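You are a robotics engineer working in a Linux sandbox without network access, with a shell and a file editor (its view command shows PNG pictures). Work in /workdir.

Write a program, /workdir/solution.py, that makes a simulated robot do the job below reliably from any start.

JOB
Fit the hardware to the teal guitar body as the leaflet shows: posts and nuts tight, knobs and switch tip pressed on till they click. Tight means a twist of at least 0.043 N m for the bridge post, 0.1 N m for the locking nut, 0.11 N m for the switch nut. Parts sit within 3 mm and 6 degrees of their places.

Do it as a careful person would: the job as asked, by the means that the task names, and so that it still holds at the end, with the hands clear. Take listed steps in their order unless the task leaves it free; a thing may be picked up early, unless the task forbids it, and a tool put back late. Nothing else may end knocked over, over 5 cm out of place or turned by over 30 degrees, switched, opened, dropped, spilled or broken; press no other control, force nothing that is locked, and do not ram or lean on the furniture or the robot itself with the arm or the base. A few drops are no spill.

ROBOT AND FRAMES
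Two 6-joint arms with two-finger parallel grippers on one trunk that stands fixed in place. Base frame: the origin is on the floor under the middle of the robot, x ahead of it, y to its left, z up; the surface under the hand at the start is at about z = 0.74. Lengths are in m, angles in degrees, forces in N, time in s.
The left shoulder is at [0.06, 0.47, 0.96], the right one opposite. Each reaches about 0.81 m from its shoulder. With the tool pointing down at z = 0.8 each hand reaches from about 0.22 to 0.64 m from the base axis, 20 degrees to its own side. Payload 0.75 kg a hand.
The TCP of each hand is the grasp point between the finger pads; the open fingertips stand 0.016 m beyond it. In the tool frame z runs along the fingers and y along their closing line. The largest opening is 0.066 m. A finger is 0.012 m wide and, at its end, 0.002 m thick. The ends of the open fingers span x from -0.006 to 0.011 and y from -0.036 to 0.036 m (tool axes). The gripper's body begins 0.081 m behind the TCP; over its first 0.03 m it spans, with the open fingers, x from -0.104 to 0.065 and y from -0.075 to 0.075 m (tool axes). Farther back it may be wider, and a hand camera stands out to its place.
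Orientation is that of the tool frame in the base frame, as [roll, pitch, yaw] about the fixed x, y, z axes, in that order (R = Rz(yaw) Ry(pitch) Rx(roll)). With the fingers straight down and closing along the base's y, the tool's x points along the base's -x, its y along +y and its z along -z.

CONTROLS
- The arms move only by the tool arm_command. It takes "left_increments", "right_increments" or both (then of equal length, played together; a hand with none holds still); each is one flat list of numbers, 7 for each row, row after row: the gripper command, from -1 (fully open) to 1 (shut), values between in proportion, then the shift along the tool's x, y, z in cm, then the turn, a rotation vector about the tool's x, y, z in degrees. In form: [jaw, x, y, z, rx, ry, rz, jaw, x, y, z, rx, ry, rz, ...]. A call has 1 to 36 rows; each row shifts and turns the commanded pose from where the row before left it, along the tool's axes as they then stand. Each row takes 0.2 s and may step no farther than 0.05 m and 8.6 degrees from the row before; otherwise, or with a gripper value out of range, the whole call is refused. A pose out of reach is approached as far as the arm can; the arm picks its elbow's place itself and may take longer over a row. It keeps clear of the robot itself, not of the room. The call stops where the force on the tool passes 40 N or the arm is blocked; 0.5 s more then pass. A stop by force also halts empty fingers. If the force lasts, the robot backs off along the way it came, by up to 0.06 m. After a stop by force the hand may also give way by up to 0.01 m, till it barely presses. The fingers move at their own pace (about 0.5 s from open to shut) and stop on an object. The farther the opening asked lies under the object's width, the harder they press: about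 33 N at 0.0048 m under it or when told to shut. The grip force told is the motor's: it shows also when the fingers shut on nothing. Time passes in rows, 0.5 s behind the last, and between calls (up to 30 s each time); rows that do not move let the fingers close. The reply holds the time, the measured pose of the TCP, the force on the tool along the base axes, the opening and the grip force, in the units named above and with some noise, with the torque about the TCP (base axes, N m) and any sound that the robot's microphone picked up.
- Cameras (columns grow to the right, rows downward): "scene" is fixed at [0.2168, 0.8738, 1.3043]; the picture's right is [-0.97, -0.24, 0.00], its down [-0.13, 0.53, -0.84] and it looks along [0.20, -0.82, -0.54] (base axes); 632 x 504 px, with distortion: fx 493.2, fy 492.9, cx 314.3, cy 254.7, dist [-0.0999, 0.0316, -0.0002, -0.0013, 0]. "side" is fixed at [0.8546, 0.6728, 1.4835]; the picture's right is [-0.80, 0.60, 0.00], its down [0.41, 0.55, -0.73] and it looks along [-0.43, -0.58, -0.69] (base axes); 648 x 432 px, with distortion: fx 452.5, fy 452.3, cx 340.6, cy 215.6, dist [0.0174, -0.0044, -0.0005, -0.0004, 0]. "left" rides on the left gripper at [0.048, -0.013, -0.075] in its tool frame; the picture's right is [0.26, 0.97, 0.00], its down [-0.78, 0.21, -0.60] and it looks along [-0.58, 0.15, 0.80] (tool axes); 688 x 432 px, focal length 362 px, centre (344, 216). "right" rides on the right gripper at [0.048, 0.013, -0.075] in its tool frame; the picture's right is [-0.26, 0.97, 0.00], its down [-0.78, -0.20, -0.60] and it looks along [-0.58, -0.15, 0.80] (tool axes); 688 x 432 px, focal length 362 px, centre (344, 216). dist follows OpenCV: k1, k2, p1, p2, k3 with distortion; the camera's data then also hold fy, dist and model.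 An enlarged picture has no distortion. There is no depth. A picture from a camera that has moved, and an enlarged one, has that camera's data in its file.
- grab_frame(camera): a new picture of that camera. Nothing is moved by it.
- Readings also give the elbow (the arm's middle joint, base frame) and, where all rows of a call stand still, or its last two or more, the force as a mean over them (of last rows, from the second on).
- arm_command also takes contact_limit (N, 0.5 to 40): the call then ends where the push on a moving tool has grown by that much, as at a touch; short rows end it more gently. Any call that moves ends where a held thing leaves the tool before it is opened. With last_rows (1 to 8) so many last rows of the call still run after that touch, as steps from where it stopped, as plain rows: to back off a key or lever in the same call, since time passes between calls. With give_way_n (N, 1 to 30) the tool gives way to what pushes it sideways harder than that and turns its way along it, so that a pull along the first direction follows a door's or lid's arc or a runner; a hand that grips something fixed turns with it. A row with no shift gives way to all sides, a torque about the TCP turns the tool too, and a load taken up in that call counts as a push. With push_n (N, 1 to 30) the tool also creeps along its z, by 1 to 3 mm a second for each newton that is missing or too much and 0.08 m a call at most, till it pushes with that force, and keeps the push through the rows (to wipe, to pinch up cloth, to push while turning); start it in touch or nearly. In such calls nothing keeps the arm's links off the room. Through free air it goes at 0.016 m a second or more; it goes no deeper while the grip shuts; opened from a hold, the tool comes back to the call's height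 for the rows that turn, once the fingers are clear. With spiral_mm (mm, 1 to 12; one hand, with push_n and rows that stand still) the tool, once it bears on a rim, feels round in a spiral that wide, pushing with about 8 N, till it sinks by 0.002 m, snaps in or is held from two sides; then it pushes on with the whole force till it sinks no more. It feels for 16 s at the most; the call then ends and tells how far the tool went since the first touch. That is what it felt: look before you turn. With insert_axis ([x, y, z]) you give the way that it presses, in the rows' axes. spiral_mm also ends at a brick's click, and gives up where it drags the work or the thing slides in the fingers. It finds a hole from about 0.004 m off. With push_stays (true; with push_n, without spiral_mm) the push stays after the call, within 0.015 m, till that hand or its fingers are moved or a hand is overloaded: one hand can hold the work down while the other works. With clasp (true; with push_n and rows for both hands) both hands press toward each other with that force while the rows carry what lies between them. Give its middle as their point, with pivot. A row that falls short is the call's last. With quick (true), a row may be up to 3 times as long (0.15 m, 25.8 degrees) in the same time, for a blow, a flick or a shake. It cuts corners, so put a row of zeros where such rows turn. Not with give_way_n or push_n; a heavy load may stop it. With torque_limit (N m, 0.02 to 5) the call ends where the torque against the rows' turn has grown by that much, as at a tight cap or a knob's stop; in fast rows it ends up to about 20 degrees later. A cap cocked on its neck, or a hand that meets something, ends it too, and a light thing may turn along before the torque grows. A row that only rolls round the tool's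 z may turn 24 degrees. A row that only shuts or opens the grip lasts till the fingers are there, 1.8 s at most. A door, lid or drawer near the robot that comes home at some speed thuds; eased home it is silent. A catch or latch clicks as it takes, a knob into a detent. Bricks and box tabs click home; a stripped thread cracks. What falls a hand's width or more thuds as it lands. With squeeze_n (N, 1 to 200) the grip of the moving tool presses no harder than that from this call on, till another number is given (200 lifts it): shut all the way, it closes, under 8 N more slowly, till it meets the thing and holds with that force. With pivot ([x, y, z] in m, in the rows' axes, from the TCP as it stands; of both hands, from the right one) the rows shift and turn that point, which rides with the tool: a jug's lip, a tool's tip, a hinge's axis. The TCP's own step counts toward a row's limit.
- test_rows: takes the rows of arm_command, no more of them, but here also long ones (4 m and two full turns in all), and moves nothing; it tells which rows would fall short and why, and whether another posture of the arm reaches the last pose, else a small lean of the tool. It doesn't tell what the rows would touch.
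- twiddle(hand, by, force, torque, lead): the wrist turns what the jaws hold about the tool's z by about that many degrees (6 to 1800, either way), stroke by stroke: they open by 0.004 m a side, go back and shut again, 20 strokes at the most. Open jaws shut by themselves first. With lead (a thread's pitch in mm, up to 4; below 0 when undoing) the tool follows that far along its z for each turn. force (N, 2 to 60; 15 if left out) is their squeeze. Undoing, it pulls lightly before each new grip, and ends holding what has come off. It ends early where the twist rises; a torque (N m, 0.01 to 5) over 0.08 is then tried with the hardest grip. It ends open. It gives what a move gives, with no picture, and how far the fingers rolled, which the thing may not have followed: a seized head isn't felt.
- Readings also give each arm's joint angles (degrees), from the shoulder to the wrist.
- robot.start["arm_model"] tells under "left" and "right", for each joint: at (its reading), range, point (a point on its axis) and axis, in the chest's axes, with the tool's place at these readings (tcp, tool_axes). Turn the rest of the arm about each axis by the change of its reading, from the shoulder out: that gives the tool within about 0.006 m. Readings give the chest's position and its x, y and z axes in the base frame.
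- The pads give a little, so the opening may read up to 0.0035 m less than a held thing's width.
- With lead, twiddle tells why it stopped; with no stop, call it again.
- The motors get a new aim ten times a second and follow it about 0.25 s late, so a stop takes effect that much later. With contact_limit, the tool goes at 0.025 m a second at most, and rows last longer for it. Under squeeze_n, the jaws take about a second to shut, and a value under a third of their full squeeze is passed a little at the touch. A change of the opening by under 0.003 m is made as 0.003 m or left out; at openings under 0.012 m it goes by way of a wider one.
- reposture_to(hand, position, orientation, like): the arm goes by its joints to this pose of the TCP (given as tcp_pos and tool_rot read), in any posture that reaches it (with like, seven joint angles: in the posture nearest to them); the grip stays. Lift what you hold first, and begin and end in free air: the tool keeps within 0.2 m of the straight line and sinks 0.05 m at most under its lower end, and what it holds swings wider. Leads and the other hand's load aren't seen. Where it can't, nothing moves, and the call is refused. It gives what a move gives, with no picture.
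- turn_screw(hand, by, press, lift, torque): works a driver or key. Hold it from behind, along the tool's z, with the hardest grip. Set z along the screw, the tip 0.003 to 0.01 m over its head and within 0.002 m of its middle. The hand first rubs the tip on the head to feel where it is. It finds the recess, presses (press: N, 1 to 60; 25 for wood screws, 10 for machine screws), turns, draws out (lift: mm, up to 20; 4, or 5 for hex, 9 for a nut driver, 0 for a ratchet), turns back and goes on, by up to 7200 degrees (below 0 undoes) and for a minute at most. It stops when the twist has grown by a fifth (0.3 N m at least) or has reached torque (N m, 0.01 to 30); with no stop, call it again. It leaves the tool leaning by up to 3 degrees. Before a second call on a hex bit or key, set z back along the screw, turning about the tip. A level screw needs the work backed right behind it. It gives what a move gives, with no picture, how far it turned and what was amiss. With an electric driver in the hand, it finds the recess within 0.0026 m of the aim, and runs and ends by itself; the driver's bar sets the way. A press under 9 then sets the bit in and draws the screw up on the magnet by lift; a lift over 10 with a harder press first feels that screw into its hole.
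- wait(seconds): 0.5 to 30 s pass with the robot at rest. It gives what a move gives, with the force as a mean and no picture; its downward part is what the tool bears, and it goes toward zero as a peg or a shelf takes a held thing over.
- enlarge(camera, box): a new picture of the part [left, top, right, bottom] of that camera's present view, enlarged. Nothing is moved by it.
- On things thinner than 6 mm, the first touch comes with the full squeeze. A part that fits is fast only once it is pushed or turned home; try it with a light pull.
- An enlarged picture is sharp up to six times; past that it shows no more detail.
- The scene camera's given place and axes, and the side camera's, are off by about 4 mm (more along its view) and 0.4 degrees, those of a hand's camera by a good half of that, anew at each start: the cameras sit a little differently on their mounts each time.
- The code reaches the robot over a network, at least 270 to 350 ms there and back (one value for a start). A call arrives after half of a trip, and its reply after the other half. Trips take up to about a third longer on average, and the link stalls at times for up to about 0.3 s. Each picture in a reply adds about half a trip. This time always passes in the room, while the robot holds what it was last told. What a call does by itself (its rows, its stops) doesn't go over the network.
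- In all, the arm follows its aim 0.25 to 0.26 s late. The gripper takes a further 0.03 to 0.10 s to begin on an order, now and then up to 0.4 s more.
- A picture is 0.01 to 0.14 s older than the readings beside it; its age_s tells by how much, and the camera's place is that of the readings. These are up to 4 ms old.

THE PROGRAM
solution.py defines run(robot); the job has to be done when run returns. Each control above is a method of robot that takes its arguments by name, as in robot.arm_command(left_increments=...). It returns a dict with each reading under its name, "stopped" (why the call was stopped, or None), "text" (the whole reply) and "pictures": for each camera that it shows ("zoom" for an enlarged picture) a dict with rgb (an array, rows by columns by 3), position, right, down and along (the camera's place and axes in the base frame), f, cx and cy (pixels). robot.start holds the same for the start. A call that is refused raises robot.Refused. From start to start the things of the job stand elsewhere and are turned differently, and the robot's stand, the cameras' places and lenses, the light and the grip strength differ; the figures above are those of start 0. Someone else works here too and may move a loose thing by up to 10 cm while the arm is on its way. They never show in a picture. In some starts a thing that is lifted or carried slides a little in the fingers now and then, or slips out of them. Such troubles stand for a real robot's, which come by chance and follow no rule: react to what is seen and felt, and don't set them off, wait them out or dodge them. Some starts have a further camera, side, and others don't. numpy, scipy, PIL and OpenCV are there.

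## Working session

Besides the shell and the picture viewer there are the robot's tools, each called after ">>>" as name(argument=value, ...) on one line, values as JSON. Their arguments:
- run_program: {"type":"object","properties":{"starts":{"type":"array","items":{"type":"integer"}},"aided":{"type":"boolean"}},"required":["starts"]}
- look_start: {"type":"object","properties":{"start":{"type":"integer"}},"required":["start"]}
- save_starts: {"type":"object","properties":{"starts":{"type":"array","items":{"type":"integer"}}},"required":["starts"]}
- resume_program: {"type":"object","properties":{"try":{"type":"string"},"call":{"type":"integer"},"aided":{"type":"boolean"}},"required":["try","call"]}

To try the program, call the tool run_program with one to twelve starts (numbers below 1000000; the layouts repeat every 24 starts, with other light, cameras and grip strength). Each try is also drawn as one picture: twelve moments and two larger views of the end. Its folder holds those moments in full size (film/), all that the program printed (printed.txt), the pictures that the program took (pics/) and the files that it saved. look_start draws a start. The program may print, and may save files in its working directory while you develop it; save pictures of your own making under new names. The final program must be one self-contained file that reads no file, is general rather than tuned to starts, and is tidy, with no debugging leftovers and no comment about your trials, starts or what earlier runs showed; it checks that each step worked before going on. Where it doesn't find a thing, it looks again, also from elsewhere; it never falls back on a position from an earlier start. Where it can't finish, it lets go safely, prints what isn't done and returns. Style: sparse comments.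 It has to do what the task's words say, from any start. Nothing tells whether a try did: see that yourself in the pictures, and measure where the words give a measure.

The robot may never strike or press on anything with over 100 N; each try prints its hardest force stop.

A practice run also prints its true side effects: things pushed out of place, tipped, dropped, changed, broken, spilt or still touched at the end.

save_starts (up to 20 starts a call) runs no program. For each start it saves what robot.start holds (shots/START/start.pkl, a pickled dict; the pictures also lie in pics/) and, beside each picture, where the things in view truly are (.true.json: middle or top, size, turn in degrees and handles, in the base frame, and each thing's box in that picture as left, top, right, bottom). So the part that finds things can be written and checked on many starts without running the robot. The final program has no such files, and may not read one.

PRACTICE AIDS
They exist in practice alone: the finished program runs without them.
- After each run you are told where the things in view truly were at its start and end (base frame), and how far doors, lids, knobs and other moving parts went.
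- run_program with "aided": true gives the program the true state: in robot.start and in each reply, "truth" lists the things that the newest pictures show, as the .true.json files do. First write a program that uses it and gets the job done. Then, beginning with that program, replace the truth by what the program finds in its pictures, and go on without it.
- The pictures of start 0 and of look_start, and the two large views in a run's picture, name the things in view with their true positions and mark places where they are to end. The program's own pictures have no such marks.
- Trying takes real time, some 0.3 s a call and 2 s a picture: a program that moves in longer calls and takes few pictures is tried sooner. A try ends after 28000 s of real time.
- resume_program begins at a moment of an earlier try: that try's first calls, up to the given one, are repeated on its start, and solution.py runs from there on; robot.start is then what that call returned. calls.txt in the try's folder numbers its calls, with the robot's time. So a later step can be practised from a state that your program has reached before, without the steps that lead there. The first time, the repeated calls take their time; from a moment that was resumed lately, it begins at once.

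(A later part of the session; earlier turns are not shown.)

```bash
cd /workdir && cat src/p3_models.py src/p5_world.py
```

```text
# ---------------------------------------------------------------- shapes

PAD = np.array([3.3, 0, 16.4]) * MM


def blade(depth):
    """Corners of a finger's section at a depth from its end, in mm, for the finger on the tool's +y side."""
    return [(x, y, 16.4 - depth) for x in (-1.8 - 0.355 * depth, 8.3 + 0.19 * depth) for y in (0.09 * depth, 1.5 + 0.47 * depth)]


def both_fingers(points, opening):
    return [np.array(points) * MM * (1, side, 1) + (0, side * opening / 2, 0) for side in (-1, 1)]


def finger_hulls(opening):
    knuckle = [(x, y, z) for x, z in ((16, -28), (25, -40), (29, -46), (29, -56), (-24, -50), (0, -62)) for y in (4.5, 28)]
    return both_fingers(blade(-0.4) + blade(66), opening - 0.5 * MM) + both_fingers(knuckle, opening)


def box(x, y, z, step):
    axes = [np.linspace(a, b, 2 + int((b - a) / step)) for a, b in (x, y, z)]
    points = np.array(list(itertools.product(*axes)))
    return points[((points == points.min(0)) | (points == points.max(0))).any(1)]


FINGERTIP = np.vstack([resample(np.array(blade(d))[[0, 1, 3, 2]], 2.8)[0] for d in (0, 2, 5, 8, 12, 16, 21, 26)] + [blade(0)])
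FINGER = np.vstack([blade(d) for d in range(0, 67, 11)] + [box((-24, 29), (5, 28), (-56, -46), 14), [(25, 16, -40)]])
HAND = MM * np.vstack([box((-25, 25), (-76, 76), (-105, -79), 16), box((-104, -25), (-25, 25), (-140, -97), 16),
                       box((-22, 22), (-34, 34), (-24, 1), 15) @ about(1, rad(-37)).T + (48, 0, -75),
                       box((-30, 30), (-35, 35), (-230, -130), 30)])

POST = Turned([(0, 0), (1.8, 0), (2.7, 1.3), (2.7, 8), (7.9, 8), (7.9, 12), (2, 12), (2, 20.4), (1, 22), (0, 22)], (2, 7))
SPACER = Turned([(4.2, 0), (7, 0), (7, 7.6), (6.6, 8), (4.2, 8), (3.5, 7.3), (3.5, 0.7)])
NUT = Turned([(4.2, 0), (7.9, 0), (7.9, 8.8), (7, 10.8), (0, 12), (0, 8), (3.3, 8), (3.3, 0.8)])
KNOB = Turned([(4.2, 0), (12.4, 0), (12.4, 10.4), (11.5, 13.1), (7.6, 14), (0, 14), (0, 9), (3.3, 9), (3.3, 0.8)])
TIP = Turned([(2.9, 0), (4.5, 0), (4.5, 8.7), (4.85, 13), (3.5, 15.8), (0, 16.6), (0, 8), (2.1, 8), (2.1, 0.8)], (3,))
WASHER = Turned([(6.5, 0), (17, 0), (17, 1.5), (16.7, 1.8), (6.8, 1.8), (6.4, 1.4)])
WASHER.cloud += UP * 2 * MM  # a thin part that the fingers must stay well above
SWITCH_NUT = Turned([(7.1, 0), (9.5, 0), (9.5, 5.7), (9.2, 6), (7.1, 6), (6.35, 5.3), (6.35, 0.7)])
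TAILPIECE = Flat(oblong(0, 0, 11, 100.6, 18, 9), circle(-41, 0, 11, 3.7), circle(41, 0, 11, 3.7), oblong(0, 0, 11, 59.4, 16.2, 3),
                 tiers=[oblong(0, 0, 15, 54.4, 11.1, 1.5)])
BRIDGE = Flat(oblong(0, 0, 9, 86.6, 13.7, 6.85), circle(-37, 0, 9, 2.6), circle(37, 0, 9, 2.6), oblong(0, 0, 9, 62.6, 8.8, 0.01),
              *[oblong(10.4 * i - 26, 2.1 - 2.1 * (i % 3), 12, 8.6, 2.8, 0.3) for i in range(6)])
PICKUP = Flat(oblong(0, 0, 25.2, 70, 38, 3), *[circle(10.2 * i - 25.5, y, 26, 2.3) for i in range(6) for y in (-9, 9)],
              tiers=[oblong(0, 0, 26, 68.4, 36.4, 2.5)])
RING = Flat(oblong(0, 0, 8, 89, 46, 3), oblong(0, 0, 8, 72, 40.2, 3.5), oblong(0, 0, 7.3, 70.7, 38.9, 3.2),
            walls=[oblong(0, 0, 0, 89, 46, 3), oblong(0, 0, 0, 70.7, 38.9, 3.2)[::-1]])
GUARD_OUTLINE = 1.008 * np.array([
    (63.6, -4.9), (63.1, 2.3), (61.9, 9.7), (60.6, 14.5), (58.9, 17.9), (56.1, 19), (52.5, 19.7), (44, 20.6), (24.4, 21.5),
    (4.3, 21.9), (-17.6, 21.9), (-31.3, 21.6), (-44, 20.9), (-53.3, 19.8), (-56.9, 18.9), (-58.9, 17.8), (-60.2, 13.4),
    (-59.7, 7.9), (-58.3, 3.7), (-56.1, -0.3), (-53.7, -3.4), (-49.1, -7.8), (-44.4, -11.1), (-36.7, -14.3), (-30.3, -16),
    (-18.6, -18.1), (-2, -20.2), (22.5, -22.6), (38.9, -24.2), (46.1, -24.3), (53.4, -23), (57.2, -21.2), (61, -17.4),
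    (62.7, -13.7), (63.5, -9.4)])
GUARD = Flat(level(GUARD_OUTLINE, 3), circle(-46, 4.3, 3, 2.5), circle(46, -4.3, 3, 2.5), walls=[level(GUARD_OUTLINE, 0)])
STAND = [Flat(oblong(0, 0, -10, 92, 48, 0.5)), *[Flat(oblong(x, 0, 0, 8, 36, 0.5)) for x in (-35, 35)]]

BUSHING = Turned([(3.25, 0), (5.75, 0), (5.75, 2.5), (5.3, 3), (4.3, 3), (3.25, 1.8)], (0,))
STUD = Turned([(0, 0), (2.9, 0), (2.9, 23.8), (2, 25), (0, 25)])
SHAFT = Turned([(0, 2.5), (3, 2.5), (3, 11.3), (2, 13), (0, 13)], (2,))
HEXAGON = Flat(circle(0, 0, 2.5, 6.25, 6))
POT = Group((SHAFT, (0, 0, 0)), (HEXAGON, (0, 0, 0)))
GUARD_PIN = Turned([(0, 0), (5, 0), (5, 8), (2, 8), (2, 13.5), (1.05, 15.2), (0, 15.2)], (4,))
SWITCH = Turned([(0, 0), (6, 0), (6, 4.4), (5, 5.5), (5, 7), (1.8, 7), (1.8, 19.8), (1, 21), (0, 21)], (5, 6))
CAVITY = Drawn(oblong(0, 0, 0, 71, 39.2, 3.1))
SOCKET = Turned([(3.5, 0), (6, 0), (6, 9.8), (5.8, 10), (4.2, 10), (3.5, 9.3)])

# The body's own frame lies on its top between the bushings, with y toward its tail.
BODY_OUTLINE = level([
    (-113, 153), (-128, 140), (-144, 116), (-150, 97), (-153, 80), (-153, 50), (-146, 21), (-134, -7), (-114, -36), (-105, -57),
    (-103, -78), (-106, -104), (-118, -146), (-121, -166), (-121, -183), (-116, -195), (-108, -204), (-101, -206), (-91, -206),
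    (-71, -194), (-54, -195), (-42, -204), (-35, -220), (-30, -243), (26, -243), (57, -253), (77, -253), (94, -248), (103, -241),
    (112, -230), (117, -217), (118, -202), (113, -176), (93, -126), (91, -115), (92, -98), (97, -77), (102, -67), (133, -21),
    (147, 11), (151, 29), (152, 60), (149, 77), (140, 98), (131, 112), (116, 125), (97, 136), (72, 144), (-8, 159), (-45, 165),
    (-72, 165), (-97, 160)], 0) + (1.2, -0.6, 0)
BODY_DEPTH = 49 * MM
BUSHINGS = [(37, 0, 0), (-37, 0, 0)]
STUDS = [(41, 44, 0), (-41, 44, 0)]
POTS = [(-74, 126, 0), (-110, 88, 0), (-118, 37, 0), (-98, -11, 0)]
GUARD_PINS = [(-70, -62, 0), (-78, -154, 0)]
CAVITIES = [(0, -46, 0), (0, -144, 0)]
SWITCHES = [(76, -209, 0)]
HOLLOWS = [*[oblong(x, y, -11, 71, 39, 3) for x, y, z in CAVITIES], oblong(0, -211, -16, 58, 72, 3)]
FIXTURES = [(shape, at) for shape, places in ((BUSHING, BUSHINGS), (STUD, STUDS), (POT, POTS), (GUARD_PIN, GUARD_PINS),
                                              (CAVITY, CAVITIES), (SWITCH, SWITCHES)) for at in places]
BODY = Group((Drawn(BODY_OUTLINE), (0, 0, 0)), *[(CAVITY, at) for at in CAVITIES], *[(BUSHING, at) for at in BUSHINGS],
             *[(HEXAGON, at) for at in POTS])

# The mat's own frame lies on its top under the washer's stand.
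MAT_OUTLINE = oblong(0, 56, 0, 290, 170, 0.1)
MAT_DEPTH = 10 * MM
SOCKETS = [(-58, 0, 0), (-116, 0, 0)]
MAT = Drawn(MAT_OUTLINE, circle(0, 0, 9.8, 17), circle(58, 0, 14, 9.3), *[circle(x, y, 10, 6) for x, y, z in SOCKETS])
MAT_STANDS = [(Flat(circle(0, 0, 8, r), tiers=[circle(0, 0, top, 5)]), (x, 0, 0)) for x, r, top in ((0, 11, 10), (58, 9, 12))]
MAT_SOLIDS = [*[(SOCKET, at) for at in SOCKETS], *MAT_STANDS, (Flat(circle(0, 0, 8, 2)), (116, 0, 0)),
              *[(Flat(circle(0, 0, 7, 3)), (x, y, 0)) for x in (0, 58) for y in (56, 112)]]
MAT_MARKS = [*[(SOCKET, at) for at in SOCKETS], (WASHER, (0, 0, 8)), (SWITCH_NUT, (58, 0, 8))]
CRADLE_PEG = Flat(circle(0, 0, -16, 7))
BODY_SOLIDS = [*[(shape, at) for shape, at in FIXTURES if isinstance(shape, Turned)], *[(s, at) for s in (SHAFT, HEXAGON) for at in POTS],
               *[(CRADLE_PEG, at) for at in ((0, 162, 0), (-110, 162, 0), (91, 146, 0), (-131, -22, 0), (70, -256, 0))]]


# ---------------------------------------------------------------- plan views

class Chart:
    """A grid on a level over the bench; rows run along x and columns along y."""

    def __init__(self, z, cell, low=(0.1, -0.9), high=(0.9, 0.752)):
        self.z, self.cell, self.low = z, cell, np.array(low)
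        self.shape = tuple(np.round((np.array(high) - low) / cell).astype(int))

    def point(self, index):
        xy = self.low + np.asarray(index) * self.cell
        return np.concatenate([xy, np.full_like(xy[..., :1], self.z)], -1)

    def index(self, X):
        cells = np.round((np.asarray(X)[..., :2] - self.low) / self.cell).astype(int)
        return np.clip(cells[..., 0], 0, self.shape[0] - 1), np.clip(cells[..., 1], 0, self.shape[1] - 1)

    def inside(self, curve, margin=0.):
        corners = [np.stack(self.index(curve)[::-1], 1).astype(np.int32)]
        mask = cv2.fillPoly(np.zeros(self.shape, np.uint8), corners, 1)
        return cv2.polylines(mask, corners, True, int(margin >= 0), 1 + int(2 * abs(margin) / self.cell)) > 0

    def warp(self, picture, image):
        K = np.array([[picture.f, 0, picture.c[0]], [0, picture.f, picture.c[1]], [0, 0, 1]])
        frame = np.c_[(0, self.cell, 0), (self.cell, 0, 0), self.point((0, 0)) - picture.pose.p]
        return cv2.warpPerspective(image, K @ picture.pose.R.T @ frame, self.shape[::-1], flags=cv2.INTER_LINEAR | cv2.WARP_INVERSE_MAP)

    def steepness(self, picture):
        """For each cell the cosine of the angle that the picture sees it under, or 0."""
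        x, y = (self.low[k] + np.arange(self.shape[k], dtype=np.float32) * self.cell - picture.pose.p[k] for k in (0, 1))
        x, y, z = x[:, None], y[None], self.z - picture.pose.p[2]
        ahead = x * picture.pose.axis[0] + y * picture.pose.axis[1] + z * picture.pose.axis[2] > 0
        return np.float32(max(-z, 0) / np.sqrt(x * x + y * y + z * z) * ahead * (self.warp(picture, picture.free() * 255) > 250))

    def gather(self, pictures):
        """Sums up the edges that the pictures show on this level."""
        total, weights = np.zeros((*self.shape, 3), np.float32), np.full(self.shape, 0.01, np.float32)
        for picture in pictures:
            weight = cv2.erode(self.steepness(picture), np.ones((5, 5))) ** 6
            if weight.max() > 0.01:
                small = picture.shrunk(self.cell / 1.5 / MM)
                tensor = gradients(cv2.GaussianBlur(self.warp(small, small.rgb), (0, 0), 0.5))
                total += tensor * (weight / (tensor[..., 0] + tensor[..., 2] + 30))[..., None]
                weights += weight
        self.tensor = total / weights[..., None]
        return self

    def seek(self, shape, z, count, turns=1):
        """The best level poses for a shape with that many equal turns, from the gathered edges."""
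        points, tangents = shape.edges(UP, 2.5 * self.cell)
        reach = int(norm(points, axis=1).max() / self.cell) + 2
        maps = [edge_strength(self.tensor, np.cos(a), np.sin(a)) for a in np.arange(12) * np.pi / 12]
        clutter = cv2.blur(np.mean(maps, 0).astype(np.float32), (9, 9))
        maps = [np.pad(np.float32(m - clutter), reach) for m in maps]
        best, yaws = np.zeros((2, *self.shape), np.float32)
        for yaw in np.arange(0, 2 * np.pi / turns, 1.6 / reach):
            total, R = np.zeros(self.shape, np.float32), about(2, yaw)
            kinds = np.round(-bearing(tangents @ R.T) / 15).astype(int) % 12
            for k, (i, j, _) in zip(kinds, np.round(points @ R.T / self.cell).astype(int) + reach):
                total += maps[k][i:i + self.shape[0], j:j + self.shape[1]]
            yaws[total > best] = yaw
            best = np.maximum(best, total)
        return [Pose((*self.point(at)[:2], z), about(2, yaws[at])) for at in peaks(best, reach // 3)[:count]]


def peaks(score, radius, least=0.):
    found = np.argwhere((score >= cv2.dilate(score, disc(radius))) & (score > least))
    return sorted(map(tuple, found), key=lambda at: -score[at])


def disc(radius):
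    return cv2.getStructuringElement(cv2.MORPH_ELLIPSE, (2 * int(radius) + 1,) * 2)


def best_views(pictures, X, count):
    shown = [p for p in pictures if p.sees(X)]
    return sorted(shown, key=lambda p: norm(p.pose.p - X) + norm((p.pose.p - X)[:2]))[:count]


# ---------------------------------------------------------------- the room

def tint(rgb):
    """Two hue coordinates and the brightness, all logarithmic."""
    logs = np.log(cv2.blur(rgb, (3, 3)) + np.float32(8))
    return cv2.transform(logs, np.array([[1, -1, 0], [0, 1, -1], [0.33, 0.33, 0.33]]))


def bare_masks(pictures, body, mat):
    """For each picture of one camera, the pixels that show the body, the mat or the main colour of a stretch of bench."""
    chart, table = Chart(0, 4 * MM), body.p[2] - BODY_DEPTH
    x, y, _ = np.moveaxis(chart.point(np.dstack(np.indices(chart.shape))) - body.p, 2, 0)
    outline = body @ (BODY_OUTLINE * MM)
    on_body, on_mat = chart.inside(outline), chart.inside(mat @ (MAT_OUTLINE * MM), 0.008)
    stretches = [(chart.inside(outline, 0.06) & ~chart.inside(outline, 0.03), x < 1, 0.12),
                 ((abs(x) < 0.15) & (abs(y - 0.5) < 0.08), y > 0.37, 0.07), ((abs(x) < 0.2) & (y < -0.78), y < -0.65, 0.15)]
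    pixels = np.dstack(np.indices(pictures[0].rgb.shape[:2])[::-1, ::2, ::2])
    views = [(tint(p.rgb)[::2, ::2], p.free()[::2, ::2] > 0, chart.index(p.on_level(pixels, table))) for p in pictures]
    usual = [np.median(np.vstack([c[free & sample[at]] for c, free, at in views] + [[(9, 9, 9)]]), 0) for sample, _, _ in stretches]
    for picture, (colour, free, at) in zip(pictures, views):
        bare = on_body[chart.index(picture.on_level(pixels, body.p[2]))] | on_mat[at]
        for (_, stretch, leeway), c in zip(stretches, usual):
            bare |= stretch[at] & (norm((colour - c)[..., :2], axis=2) < leeway) & (abs(colour[..., 2] - c[2] + 0.25) < 0.65)
        mask = cv2.morphologyEx(cv2.morphologyEx(np.uint8(free & bare) * 255, cv2.MORPH_OPEN, disc(2)), cv2.MORPH_CLOSE, disc(2))
        yield cv2.resize(mask, picture.rgb.shape[1::-1])


def carve(pictures, body, mat):
    """Heights of whatever stands about: a place is clear from where the bench can be seen through it."""
    table = body.p[2] - BODY_DEPTH
    groups = [[p for p in pictures if p.arm is arm] for arm in dict.fromkeys(p.arm for p in pictures)]
    masks = [pair for group in groups for pair in zip(group, bare_masks(group, body, mat))]
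    chart = Chart(0, 4 * MM)
    heights = np.full(chart.shape, 1.1, np.float32)
    for chart.z in table + np.array([220, 190, 160, 135, 115, 100, 85, 70, 55, 40, 28, 16, 0]) * MM:
        votes = sum((chart.warp(p, mask) > 200) * (chart.steepness(p) > 0.35) for p, mask in masks)
        heights[votes >= 2] = chart.z
    bare = cv2.morphologyEx(np.uint8(heights < table + MM), cv2.MORPH_OPEN, disc(4))
    rows = bare.argmax(0)[bare.any(0)]
    front = int(np.percentile(rows, 30))
    heights[:front + 3] = table
    return cv2.morphologyEx(heights, cv2.MORPH_OPEN, disc(2)), chart.point((front, 0))[0]


class World:
    """What stands on the bench, as maps of heights: floor holds what things can lie on, ground all that stays put."""

    def __init__(self, bot, body, mat, pictures):
        self.bot, self.parts, self.stand, self.body_checked, self.chart = bot, [], None, False, Chart(0, MM)
        self.hull, self.front = carve(pictures, body, mat)
        self.build(body, mat)

    def support(self, X):
        return max(float(self.floor[self.chart.index(X)]), self.table)

    def clear_away(self, shape, pose):
        """Takes a thing that is known by its shape out of the unknown obstacles."""
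        self.hull[Chart(0, 4 * MM).inside(footprint(shape, pose), 0.014)] = 0

    def stamp(self, heights, points):
        np.maximum.at(heights, self.chart.index(points), np.float32(points[:, 2]))

    def build(self, body, mat):
        self.body, self.mat, self.table = body, mat, body.p[2] - BODY_DEPTH
        chart, outline = self.chart, body @ (BODY_OUTLINE * MM)
        self.floor = np.full(chart.shape, self.table, np.float32)
        self.floor[:chart.index((self.front + 0.01, 0))[0]] -= 0.1
        self.floor[:, chart.index(mat @ (0, 0.145, 0))[1]:] -= 2 * MM
        self.floor[chart.inside(outline, 0.014)] = self.table + 7 * MM
        self.floor[chart.inside(mat @ (MAT_OUTLINE * MM))] = mat.p[2]
        for shape, at in MAT_STANDS:
            self.floor[chart.inside(mat @ ((shape.curves[0] + at) * MM))] = mat.p[2] + 8 * MM
        self.floor[chart.inside(outline)] = body.p[2]
        for hollow in HOLLOWS:
            self.floor[chart.inside(body @ (hollow * MM))] = body.p[2] + hollow[0, 2] * MM
        clutter = cv2.resize(self.hull, chart.shape[::-1], interpolation=cv2.INTER_NEAREST)
        clutter[chart.inside(outline, 0.015) | chart.inside(mat @ (MAT_OUTLINE * MM))] = 0
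        self.ground = np.maximum(np.maximum(clutter, self.floor), np.float32(self.table))
        for pose, things in ((body, BODY_SOLIDS), (mat, MAT_SOLIDS)):
            for shape, at in things:
                self.stamp(self.ground, pose @ (shape.cloud + np.array(at) * MM))
        for shape in STAND if self.stand else ():
            self.stamp(self.ground, self.stand @ shape.cloud)
        self.ground[:chart.index((0.19, 0))[0]] = self.table + 0.03
        for arm in self.bot.arms:
            self.ground[chart.inside(circle(*arm.shoulder, 0.11))] = arm.shoulder[2] + 0.04

    def obstacles(self, without=None):
        heights = self.ground.copy()
        for part in self.parts:
            if part is not without and part.pose is not None:
                self.stamp(heights, part.pose @ part.kind.shape.cloud)
        return Obstacles(self.chart, heights)


def footprint(shape, pose):
    return cv2.convexHull(np.float32(pose @ shape.corners)[:, :2].copy())[:, 0]


class Obstacles:
    def __init__(self, chart, heights):
        self.chart = chart
        self.close, self.near = cv2.dilate(heights, disc(1)), cv2.dilate(heights, disc(3))
        self.wide = cv2.dilate(heights, np.ones((15, 15), np.uint8))
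        self.far = cv2.dilate(heights, np.ones((45, 45), np.uint8))

    def gap(self, heights, poses, points):
        """For each pose, the least height of these points over a map."""
        X = np.float32(points) @ np.float32(flip(poses.R)) + np.float32(poses.p)[:, None]
        return (X[..., 2] - heights[self.chart.index(X)]).min(1)

    def hand_gap(self, poses, opening, load=()):
        """The least height of the whole hand and its load over things, with a wide berth."""
        points = np.vstack([HAND, *both_fingers(FINGER, opening), *load])
        return self.gap(self.far, poses, points)

    def hides(self, X, eye):
        along = X[..., None, :] + unit(eye - X)[..., None, :] * np.array([0.022, 0.035, 0.05, 0.07, 0.1])[:, None]
        return (along[..., 2] < self.near[self.chart.index(along)]).any(-1)
```

```bash
cd /workdir && cat src/p6_motion.py src/p8_plan.py
```

```text
# ---------------------------------------------------------------- getting about

PARK = rad([5, -10, 95, 0, 85, 0])


def lifted(arm, q, height):
    return q - np.eye(6)[1] * height / norm((arm.tool(q).p - arm.shoulder)[:2])


def drawn_in(q):
    return np.r_[q[0], PARK[1:5], q[5]]


def travel(arm, goal, obstacles, opening=None):
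    """Goes to joint angles by the lowest way that keeps a wide berth, setting the jaws meanwhile."""
    for other in arm.bot.arms:
        if other is not arm and abs(other.q - PARK).max() > 0.1 and goal is not PARK:
            travel(other, PARK, obstacles)
    gaps = lambda qs: obstacles.hand_gap(arm.tool(qs), max(arm.opening, opening or 0), arm.load())
    first, last = gaps(np.array([arm.q, goal]))
    ways = [[lifted(arm, q, np.clip(h - gap, 0, 0.25)) for q, gap in ((arm.q, first), (goal, last))] for h in (0.03, 0.05, 0.08, 0.12, 0.16)]
    ways += [[a, drawn_in(a), drawn_in(b), b] for a, b in ([arm.q, goal], ways[1], ways[3])]
    best, best_gap = ways[-1], -1
    for way in [[]] + ways:
        points = [arm.q, *way, goal]
        qs = np.vstack([np.linspace(a, b, 2 + int(deg(abs(b - a).max()) / 2)) for a, b in zip(points, points[1:])])
        X = arm.tool(qs).p
        needed = np.minimum(0.025, np.minimum(first + 0.3 * norm(X - X[0], axis=1), last + 0.3 * norm(X - X[-1], axis=1)))
        gap = (gaps(qs) - needed + 2 * MM).min() - (arm.room(np.array(points)[1:]).min() < -8)
        if gap > best_gap:
            best, best_gap = way, gap
        if gap > 0:
            break
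    arm.bias = 0 * arm.bias
    stops = [q for q, before in zip([*best, goal], [arm.q, *best]) if q is goal or abs(q - before).max() > 0.01]
    reply = arm.move([opening] * bool(opening) + [q for q in stops for _ in range(2)])
    require(not reply['stopped'] and abs(arm.q - goal).max() < rad(5), 'the arm was stopped on its way')


def line(arm, pose, gain=0.6, step=8 * MM):
    here = arm.tool()
    swing = rotvec(pose.R @ here.R.T)
    t = np.linspace(0, 1, 3 + int(max(norm(pose.p - here.p) / step, deg(norm(swing)) / 6)))[1:, None]
    qs = arm.reach(Pose(here.p + (pose.p - here.p) * t, turn(swing * t) @ here.R))
    require(not arm.move(qs, gain)['stopped'], 'the arm was stopped')


def in_view(arm, tools, X, margin):
    """Whether the hand camera shows the points X with a margin of so many pixels, from each of the tool's poses."""
    frame = Picture(np.zeros((432, 688, 3), np.uint8), 362, (344, 216), Pose())
    frame.fingers = arm.masks()
    cameras = (tools @ arm.eye()).inv
    room = cv2.distanceTransform(frame.free(), cv2.DIST_L2, 3)
    local = X @ flip(cameras.R) + cameras.p[:, None]
    u, v = np.moveaxis(np.clip(frame.project(local), 0, (687, 431)).astype(int), 2, 0)
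    return room[v, u] * local[..., 2] / 362 > margin


def viewpoints(arm, targets, distances, obstacles, rng):
    """Joint angles from which the hand camera looks at one of the targets, drawn at random."""
    n = 2500
    R = hand_axes(rng.uniform(-180, 180, n), rng.uniform(-35, 45, n), rng.uniform(-25, 25, n))
    spot = arm.eye() @ (unit(rng.uniform((-0.2, -0.4, 1), (0.2, 0, 1), (n, 3))) * rng.uniform(*distances, (n, 1)))
    poses = Pose(targets[rng.integers(len(targets), size=n)] - apply(R, spot), R)
    qs = arm.solve(poses)
    qs = qs[(arm.room(qs) > 8) & (abs(qs[:, 3]) < rad(75)) & (qs[:, 4] > rad(25))][:500]
    return qs[obstacles.hand_gap(arm.tool(qs), arm.opening) > 0.02]


def visit(arm, targets, half, views, distances, obstacles, most=99, stops=99):
    """Shows each target to the hand camera from several sides; at each stop yields those to be looked at."""
    targets = np.array(targets)
    qs = viewpoints(arm, targets, distances, obstacles, np.random.default_rng(arm.bot.calls))
    eye = (arm.tool(qs) @ arm.eye()).p[:, None]
    rays, far = unit(eye - targets), norm(eye - targets, axis=2)
    worth = in_view(arm, arm.tool(qs), targets, 0.7 * np.array(half)) & ~obstacles.hides(targets, eye)
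    worth = worth * np.clip(5 * (rays[..., 2] - 0.6), 0, 1) * np.clip(8 - 5 * far / distances[1], 0, 1)
    count, plan = np.zeros(len(targets)), []
    while len(qs) and len(plan) < stops:
        gain = worth * (count < views) * (worth > 0.4)
        variety = np.min([np.minimum(deg(abs(qs - qs[i])[:, 3:].max(1)) / 90, 1) for i, _ in plan] + [np.ones(len(qs))], 0)
        i = (np.sort(gain)[:, -most:].sum(1) * (0.3 + variety)).argmax()
        chosen = [k for k in np.argsort(count - gain[i]) if gain[i, k]][:most]
        if not chosen:
            break
        plan.append((i, chosen))
        count[chosen] += 1
        worth[:, chosen] *= np.minimum(angle_between(rays[:, chosen], rays[i, chosen]) / 40, 1)
    while plan:
        i, chosen = plan.pop(np.argmin([abs(qs[i] - arm.q).max() for i, _ in plan]))
        travel(arm, qs[i], obstacles)
        yield chosen


def close_ups(world, targets, half):
    """Enlarged pictures of each target from three sides, taken by the nearer arm."""
    pictures = [[] for _ in targets]
    for arm in world.bot.arms:
        own = [k for k, X in enumerate(targets) if world.bot.nearer(X) is arm]
        for chosen in visit(arm, [targets[k] for k in own], half, 3, (0.16, 0.24), world.obstacles()) if own else ():
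            for k in chosen:
                pictures[own[k]].append(arm.look(targets[own[k]], half))
    return pictures


def sweep(arm):
    """Wide pictures of the bench on the arm's side, with the wrist turned many ways."""
    pictures = []
    for i, y in enumerate(np.arange(0.02, 0.7 if arm.side == 'right' else 0.6, 0.16)):
        for x in (0.29, 0.41, 0.53, 0.67)[::(-1) ** i]:
            target, n = np.array([x, -arm.sign * y, 0.75]), len(pictures)
            twist, roll = ((-45, 12), (0, -15), (45, 0), (20, 18), (-20, -10))[n % 5]
            R = hand_axes(bearing(target - arm.shoulder), np.arange(-20, 50, 5), roll) @ about(2, rad(twist))
            poses = Pose(target - R @ (arm.eye() @ (unit([0, -0.3, 1]) * (0.26 + 0.04 * ((n + 1) % 3)))), R)
            qs = arm.solve(poses)
            for q in qs[(arm.room(qs) > 11) & (poses.p[:, 2] > 0.88)][:1]:
                arm.move([q], rest=2)
                pictures.append(arm.look())
    arm.move([PARK])
    return pictures


# ---------------------------------------------------------------- parts and holds

SPIN = 15
PITCH = MM
LEANS = np.arange(-180, 180, 7.5)


def pad_margin(X):
    """How far points in the tool's frame lie inside the outline of the finger pads."""
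    depth = PAD[2] - X[..., 2]
    return np.minimum(depth, np.minimum(X[..., 0] + 1.8 * MM + 0.355 * depth, 8.3 * MM + 0.19 * depth - X[..., 0]))


class Holds:
    """Poses of the hand on a part, each with the width between the fingers and a cost."""

    def __init__(self, *groups):
        hands, widths, costs = zip(*groups)
        self.hands = Pose(np.vstack([h.p for h in hands]), np.vstack([h.R for h in hands]))
        self.widths, self.costs = np.hstack(widths), np.hstack(costs)


def holds_on(rim, band, yaws=(0,), along=(0,), skews=(0,), rolls=(0,), depths=(-2, -0.5, 0.8, 2, 3.2, 4.6, 6.5), floor=-99, extra=0.):
    """Groups of holds on a wall, given by its rim and a band of heights in mm; a number for the rim is a round part's diameter."""
    low, high = np.array(band) * MM
    if np.ndim(rim):
        (rim, tangents), leans, acrosses, breadth = resample(rim * MM, 2 * MM), LEANS[abs(LEANS) < 50], (3.3,), 9
        normals = np.cross(tangents, UP)
    else:
        normals, leans, acrosses, breadth = np.array([(0, 1., 0), (0, -1, 0)]), LEANS, (0.5, 3.3, 6), 1
        rim = normals * rim / 2 * MM
    wall, normals = np.vstack([level(rim, z) for z in np.linspace(low, high, 7)]), np.tile(normals, (7, 1))
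    lean, roll, across, depth = np.array(list(itertools.product(leans, rolls, acrosses, depths)), float).T
    for yaw, skew, x in itertools.product(yaws, skews, along):
        R = hand_axes(yaw + skew, lean, roll)
        hands = Pose(heading(yaw) * x * MM + UP * (low + high) / 2 - apply(R, np.c_[across * MM, 0 * lean, PAD[2] - depth * MM]), R)
        X, facing = (wall - hands.p[:, None]) @ R, R[:, :, 1] @ normals.T
        inside = [np.where(side * facing > 0.5, pad_margin(X), -1) for side in (1, -1)]
        right, left = (np.where(i > 0, side * X[..., 1], -1).max(1) for i, side in zip(inside, (1, -1)))
        hands, width = hands + R[:, :, 1] * (right - left)[:, None] / 2, right + left
        margin = np.minimum(inside[0].max(1), inside[1].max(1))
        cover = np.clip(np.array(inside) / MM, 0, 1).sum((0, 2)) / (14 * breadth) * min((high - low) / (6 * MM), 1.5)
        cost = np.clip(1 - margin / (4 * MM), 0, 1) + 0.4 * np.clip(1 - cover, 0, 1) + abs(across - 3.3) / 25 + depth / 100
        cost += abs(x) / 60 + abs(skew) / 25 + abs(roll) / 12 + extra
        tips = (hands @ PAD)[:, 2] - abs(R[:, 2, 0]) * 5 * MM - abs(R[:, 2, 1]) * (width / 2 + 3 * MM)
        good = (margin > 1.4 * MM) & (width < WIDE - 5.5 * MM) & (tips > floor * MM)
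        yield hands[good], width[good], cost[good]


class Kind:
    """A kind of part, held across its width by a band of its height, both in mm."""

    def __init__(self, name, shape, width, band, squeeze=30, rests=(0,), turns=2, reversible=False, along=(0,), others=()):
        self.name, self.shape, self.width, self.squeeze, self.rests, self.turns = name, shape, width * MM, squeeze, rests, turns
        self.round = isinstance(shape, Turned)
        self.spins = Pose(R=about(2, -rad(np.arange(0, 360, SPIN if self.round else 360 / turns))))
        self.sides = [Pose()] + [Pose(UP * shape.height, about(1, np.pi))] * reversible
        self.wall, self.others = (width if self.round else shape.curves[0], band, (0, 180) if turns == 1 else (0,), along), others
        self.holds = Holds(*holds_on(*self.wall))

    def awkward_holds(self):
        """Slanting holds and holds on other walls, for a flat part that lies crosswise at the edge of reach."""
        depths = np.arange(-2, 9, 1.)
        slanting = holds_on(*self.wall, (-25, -17, -9, 0, 9, 17, 25), (-18, -12, -6, 0, 6, 12, 18), depths, -7.3)
        return Holds(*slanting, *[group for other in self.others for group in holds_on(depths=depths, **other)])


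POSTS = Kind('bridge post', POST, 15.8, (8, 12), rests=(56, 90, 125))
SPACERS = Kind('spacer', SPACER, 14, (0, 8), 25, (0, 90), reversible=True)
NUTS = Kind('locking nut', NUT, 15.8, (0, 8.8), 40, (0, 90, 180))
KNOBS = Kind('knob', KNOB, 24.8, (0, 10.4), rests=(0, 90, 180))
TIPS = Kind('switch tip', TIP, 9.4, (0, 13), rests=(0, 90, 180))
WASHERS = Kind('switch washer', WASHER, 34, (0, 1.8), 12, reversible=True)
SWITCH_NUTS = Kind('switch nut', SWITCH_NUT, 19, (0, 6), 40, (0, 90), reversible=True)
TAILPIECES = Kind('tailpiece', TAILPIECE, 18, (0, 11), along=(-24, -12, 0, 12, 24),
                  others=[dict(rim=oblong(0, 0, 0, 58, 15, 2), band=(11, 15), yaws=(90,), skews=(-8, 0, 8), floor=11.2, extra=4)])
BRIDGES = Kind('bridge', BRIDGE, 13.7, (0, 9), along=(-20, -10, 0, 10, 20))
PICKUPS = Kind('pickup', PICKUP, 38, (14, 25), along=(-12, 0, 12))
RINGS = Kind('pickup ring', RING, 46, (0, 8), along=(-24, -12, 0, 12, 24),
             others=[dict(rim=oblong(39.9, 0, 0, 9.2, 46, 0.5), band=(0, 8), yaws=(90, 270), along=(-3,), skews=(-9, 0, 9))])
GUARDS = Kind('finger guard', GUARD, 43, (0, 3), 20, turns=1, along=(-24, -12, 0, 12, 24))


class Part:
    """pose is where it lies, if known; grip is its pose in the tool's frame, and pinch its point between the pads."""

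    def __init__(self, kind, pose=None):
        self.kind, self.pose, self.last = kind, pose, None
        self.grip, self.pinch, self.width, self.askew = None, None, kind.width, False
        self.fitted, self.just_seen, self.turned, self.moved = False, False, None, 0

    def middle(self, pose=None):
        return (pose or self.pose) @ (UP * self.kind.shape.height / 2)

    def lose(self):
        self.last, self.pose, self.turned = self.pose, None, None

    def hold(self, cost=0.):
        return self.grip.inv[None], self.width, cost


class Place:
    """Where a part goes, with marks of (shape, pose) to aim by.

    Above that, in mm, it meets its guide at entry, is free of it at clear, and has to be pressed or screwed from start."""

    def __init__(self, pose, entry=0., marks=(), finish=None, start=0., twist=0., clear=0., cost=0.):
        self.pose, self.marks, self.finish, self.twist, self.cost = pose, marks, finish, twist, cost
        self.entry, self.start, self.clear = entry * MM, start * MM, max(entry, clear) * MM


def squared(kind, pose):
    """The same pose of a round part, spun so that its y axis is level."""
    if not kind.round:
        return pose
    return Pose(pose.p, about(2, rad(bearing(pose.axis))) @ about(1, rad(angle_between(pose.axis, UP))))


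def stances(kind, pose):
    """All poses in which a part looks the same, in the order of a clockwise turn."""
    found = [squared(kind, pose @ side) @ kind.spins for side in kind.sides]
    return Pose(np.vstack([f[:].p for f in found]), np.vstack([f.R for f in found]))


def finger_gap(obstacles, heights, tools, opening, points=FINGERTIP):
    aside = tools.R[..., 1] * np.reshape(opening, (-1, 1)) / 2
    return np.minimum(*[obstacles.gap(heights, tools + side * aside, points * MM * (1, side, 1)) for side in (-1, 1)])


def rate(arm, obstacles, kind, pose, holds, drop=0.3 * MM):
    """For each stance of a part and each hold, a cost that is endless where it can't be done, and the joint angles.

    The fingertips may keep the hand up by drop."""
    tools = stances(kind, pose)[:, None] @ holds.hands
    q, lean, slant = arm.solve(tools), angle_between(tools.axis, -UP), deg(np.arcsin(np.clip(abs(tools.R[..., 2, 1]), 0, 1)))
    room, cost = arm.room(q), np.full(lean.shape, np.inf)
    able = (room > 3) & (q[..., 2] > rad(32)) & (lean < 54) & (slant < 32) & (abs(q[..., 3]) < rad(100))
    for i in np.array_split(np.argwhere(able), 1 + able.sum() // 500) if able.any() else ():
        i = tuple(i.T)
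        tips = np.minimum(*[finger_gap(obstacles, obstacles.close, tools[i], holds.widths[i[1]] + more) for more in (0, 5 * MM)])
        if tips.max() <= -drop:
            continue
        i, tips = tuple(k[tips > -drop] for k in i), tips[tips > -drop]
        opening = holds.widths[i[1]] + 5 * MM
        hand = np.minimum(obstacles.gap(obstacles.wide, tools[i], HAND), finger_gap(obstacles, obstacles.wide, tools[i], opening, FINGER[8:]))
        snug = finger_gap(obstacles, obstacles.near, tools[i], opening + 2 * MM) < 0.5 * MM
        cost[i] = np.where(hand > 3 * MM, 0.4 * snug + np.clip(1 - tips / (2 * MM), 0, 2) ** 2 + 0.5 * np.clip(1 - hand / 0.012, 0, 1), np.inf)
    strain = np.clip(1.25 - room / 12, 0, 1) + 2.5 * np.clip(1 - (deg(q[..., 2]) - 32) / 25, 0, 1) ** 2 + np.clip(1 - deg(q[..., 4]) / 35, 0, 1)
    return cost + 0.5 * strain + 0.4 * (lean / 50) ** 2 + slant / 60 + 0.03 * q[..., 5] ** 2, q


def arcs(cost, q):
    """How many degrees a held round part can be turned clockwise from each stance."""
    cost, q = cost.reshape(-1, 360 // SPIN, cost.shape[-1]), q.reshape(-1, 360 // SPIN, *q.shape[1:])
    link = np.isfinite(cost + np.roll(cost, -1, 1)) & (abs(q - np.roll(q, -1, 1)).max(-1) < rad(35))
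    return SPIN * np.cumprod([np.roll(link, -k, 1) for k in range(20)], 0).sum(0).reshape(-1, cost.shape[-1])


def rate_place(arm, obstacles, kind, place, holds):
    """Like rate, with the cost of what has to be done at the place."""
    pose = place.pose + UP * (place.start if place.finish == 'screw' else 0.6 * MM)
    cost, q = rate(arm, obstacles, kind, pose, holds, 0.3 * MM if place.finish else 2 * MM)
    lean = angle_between((stances(kind, place.pose)[:, None] @ holds.hands).axis, -UP)
    if place.finish == 'screw':
        arc = arcs(cost, q)
        cost = np.where(arc >= 75, 0.3 * cost + 100 / np.maximum(arc, 1), np.inf)
    return cost + (lean / (33 if place.finish else 60)) ** 2 * (place.entry > 0) + place.cost


def free_spots(world, obstacles, shape, pose, spare):
    """Points of the bench and the body with flat room for a shape in this attitude."""
    chart = Chart(0, 4 * MM)
    outline = np.round(footprint(shape, Pose(R=pose.R) + pose.p * (1, 1, 0))[:, ::-1] / chart.cell).astype(np.int32) + 25
    room = cv2.dilate(cv2.fillConvexPoly(np.zeros((51, 51), np.uint8), outline, 1), disc(spare / chart.cell))
    high, low = cv2.dilate(obstacles.near[::4, ::4], room), cv2.erode(world.floor[::4, ::4], room)
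    cells = np.argwhere((high - low < MM) & (low > world.table - MM))
    return np.c_[chart.point(cells)[:, :2], low[tuple(cells.T)]]


def stagings(world, obstacles, part, X, tilts, rng):
    """Places where a part can be set down to be taken anew: within easy reach near X, and between the arms."""
    kind, places = part.kind, []
    for tilt in tilts:
        ways = [(yaw, 0.024) for yaw in range(0, 360, 45)] if tilt else [(0, spare) for spare in (0.016, 0.01, 0.004)]
        for yaw, spare in ways if kind.round else [(yaw, 0.008) for yaw in np.arange(0, 360 / kind.turns, 22.5)]:
            pose = lying(kind.shape, tilt, yaw) if kind.round else Pose(R=about(2, rad(yaw)))
            spots = free_spots(world, obstacles, kind.shape, pose, spare)
            far = np.array([norm((spots - arm.shoulder)[:, :2], axis=1) for arm in world.bot.arms])
            luck = 0.03 * norm(spots[:, :2] - rng.uniform((0.3, -0.3), (0.6, 0.3)), axis=1) / 0.1
            for badness in (abs(far.min(0) - 0.43) + 0.5 * norm(spots - X, axis=1), far.max(0)) if len(spots) else ():
                places.append(Place(pose + spots[(badness + luck).argmin()], cost=0.3 * bool(tilt) + 0.001 / spare))
    return places


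def cheapest_way(world, part, here, seat, holds, first, rng):
    """For each arm and hold, at the cost first, the cheapest next place and the cost of all the way from there to the seat."""
    kind, obstacles = part.kind, world.obstacles(part)
    sockets = [Place(pose + UP * 2 * MM, 8, [(SOCKET, pose)]) for pose in (world.mat @ Pose(np.array(at) * MM) for at in SOCKETS)
               if kind is POSTS and all(p is part or p.pose is None or norm((p.middle() - pose.p)[:2]) > 0.02 for p in world.parts)]
    places, puts = [], []
    for hops, tilts in enumerate((None, [t for t in kind.rests if t < 60], [t for t in kind.rests if t == 90])):
        more = stagings(world, obstacles, part, here.p, tilts, rng) + sockets * (hops == 1) if hops else [seat]
        places += more
        puts += [[rate_place(arm, obstacles, kind, place, holds).min(0) for arm in world.bot.arms] for place in more]
        values = np.r_[0, np.full(len(places) - 1, np.inf)]
        for _ in range(3):
            onward = (np.array(puts) + values[:, None, None]).min(0)
            values[1:] = 1 + (np.array(puts)[1:] + holds.costs + onward).min((1, 2), initial=np.inf)
        totals = np.array(puts) + values[:, None, None] + first
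        if totals.min() < 2.2 + 2.3 * hops:
            break
    return np.array(places)[totals.argmin(0)], totals.min(0)


def plan_take(world, part, seat, rng, daring):
    """The best way to take a part up: an arm, the part's stance, the hand's pose on it and the width there."""
    kind, obstacles, arms = part.kind, world.obstacles(part), world.bot.arms
    for awkward in (False,) if kind.round else (False, True):
        holds = kind.awkward_holds() if awkward else kind.holds
        takes = np.array([rate(arm, obstacles, kind, part.pose, holds, MM)[0][:len(kind.spins.R)] for arm in arms])
        totals = takes.min(1) + holds.costs + daring * rng.random(len(holds.costs))
        if not awkward and np.isfinite(totals).any():
            totals = cheapest_way(world, part, part.pose, seat, holds, totals, rng)[1]
        if np.isfinite(totals).any():
            a, g = np.unravel_index(totals.argmin(), totals.shape)
            return arms[a], stances(kind, part.pose)[takes[a, :, g].argmin()], holds.hands[g], holds.widths[g]


def plan_place(world, arm, seat, rng):
    """Where the held part is to go next."""
    part, usual = arm.held, arm.held.kind.holds
    holds = Holds(part.hold(9), (usual.hands, usual.widths, usual.costs))
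    first = np.where(np.outer([other is arm for other in world.bot.arms], np.arange(len(holds.costs)) == 0), 0, np.inf)
    places, totals = cheapest_way(world, part, arm.tool() @ part.grip, seat, holds, first, rng)
    if np.isfinite(totals).any():
        return places.flat[totals.argmin()]
```

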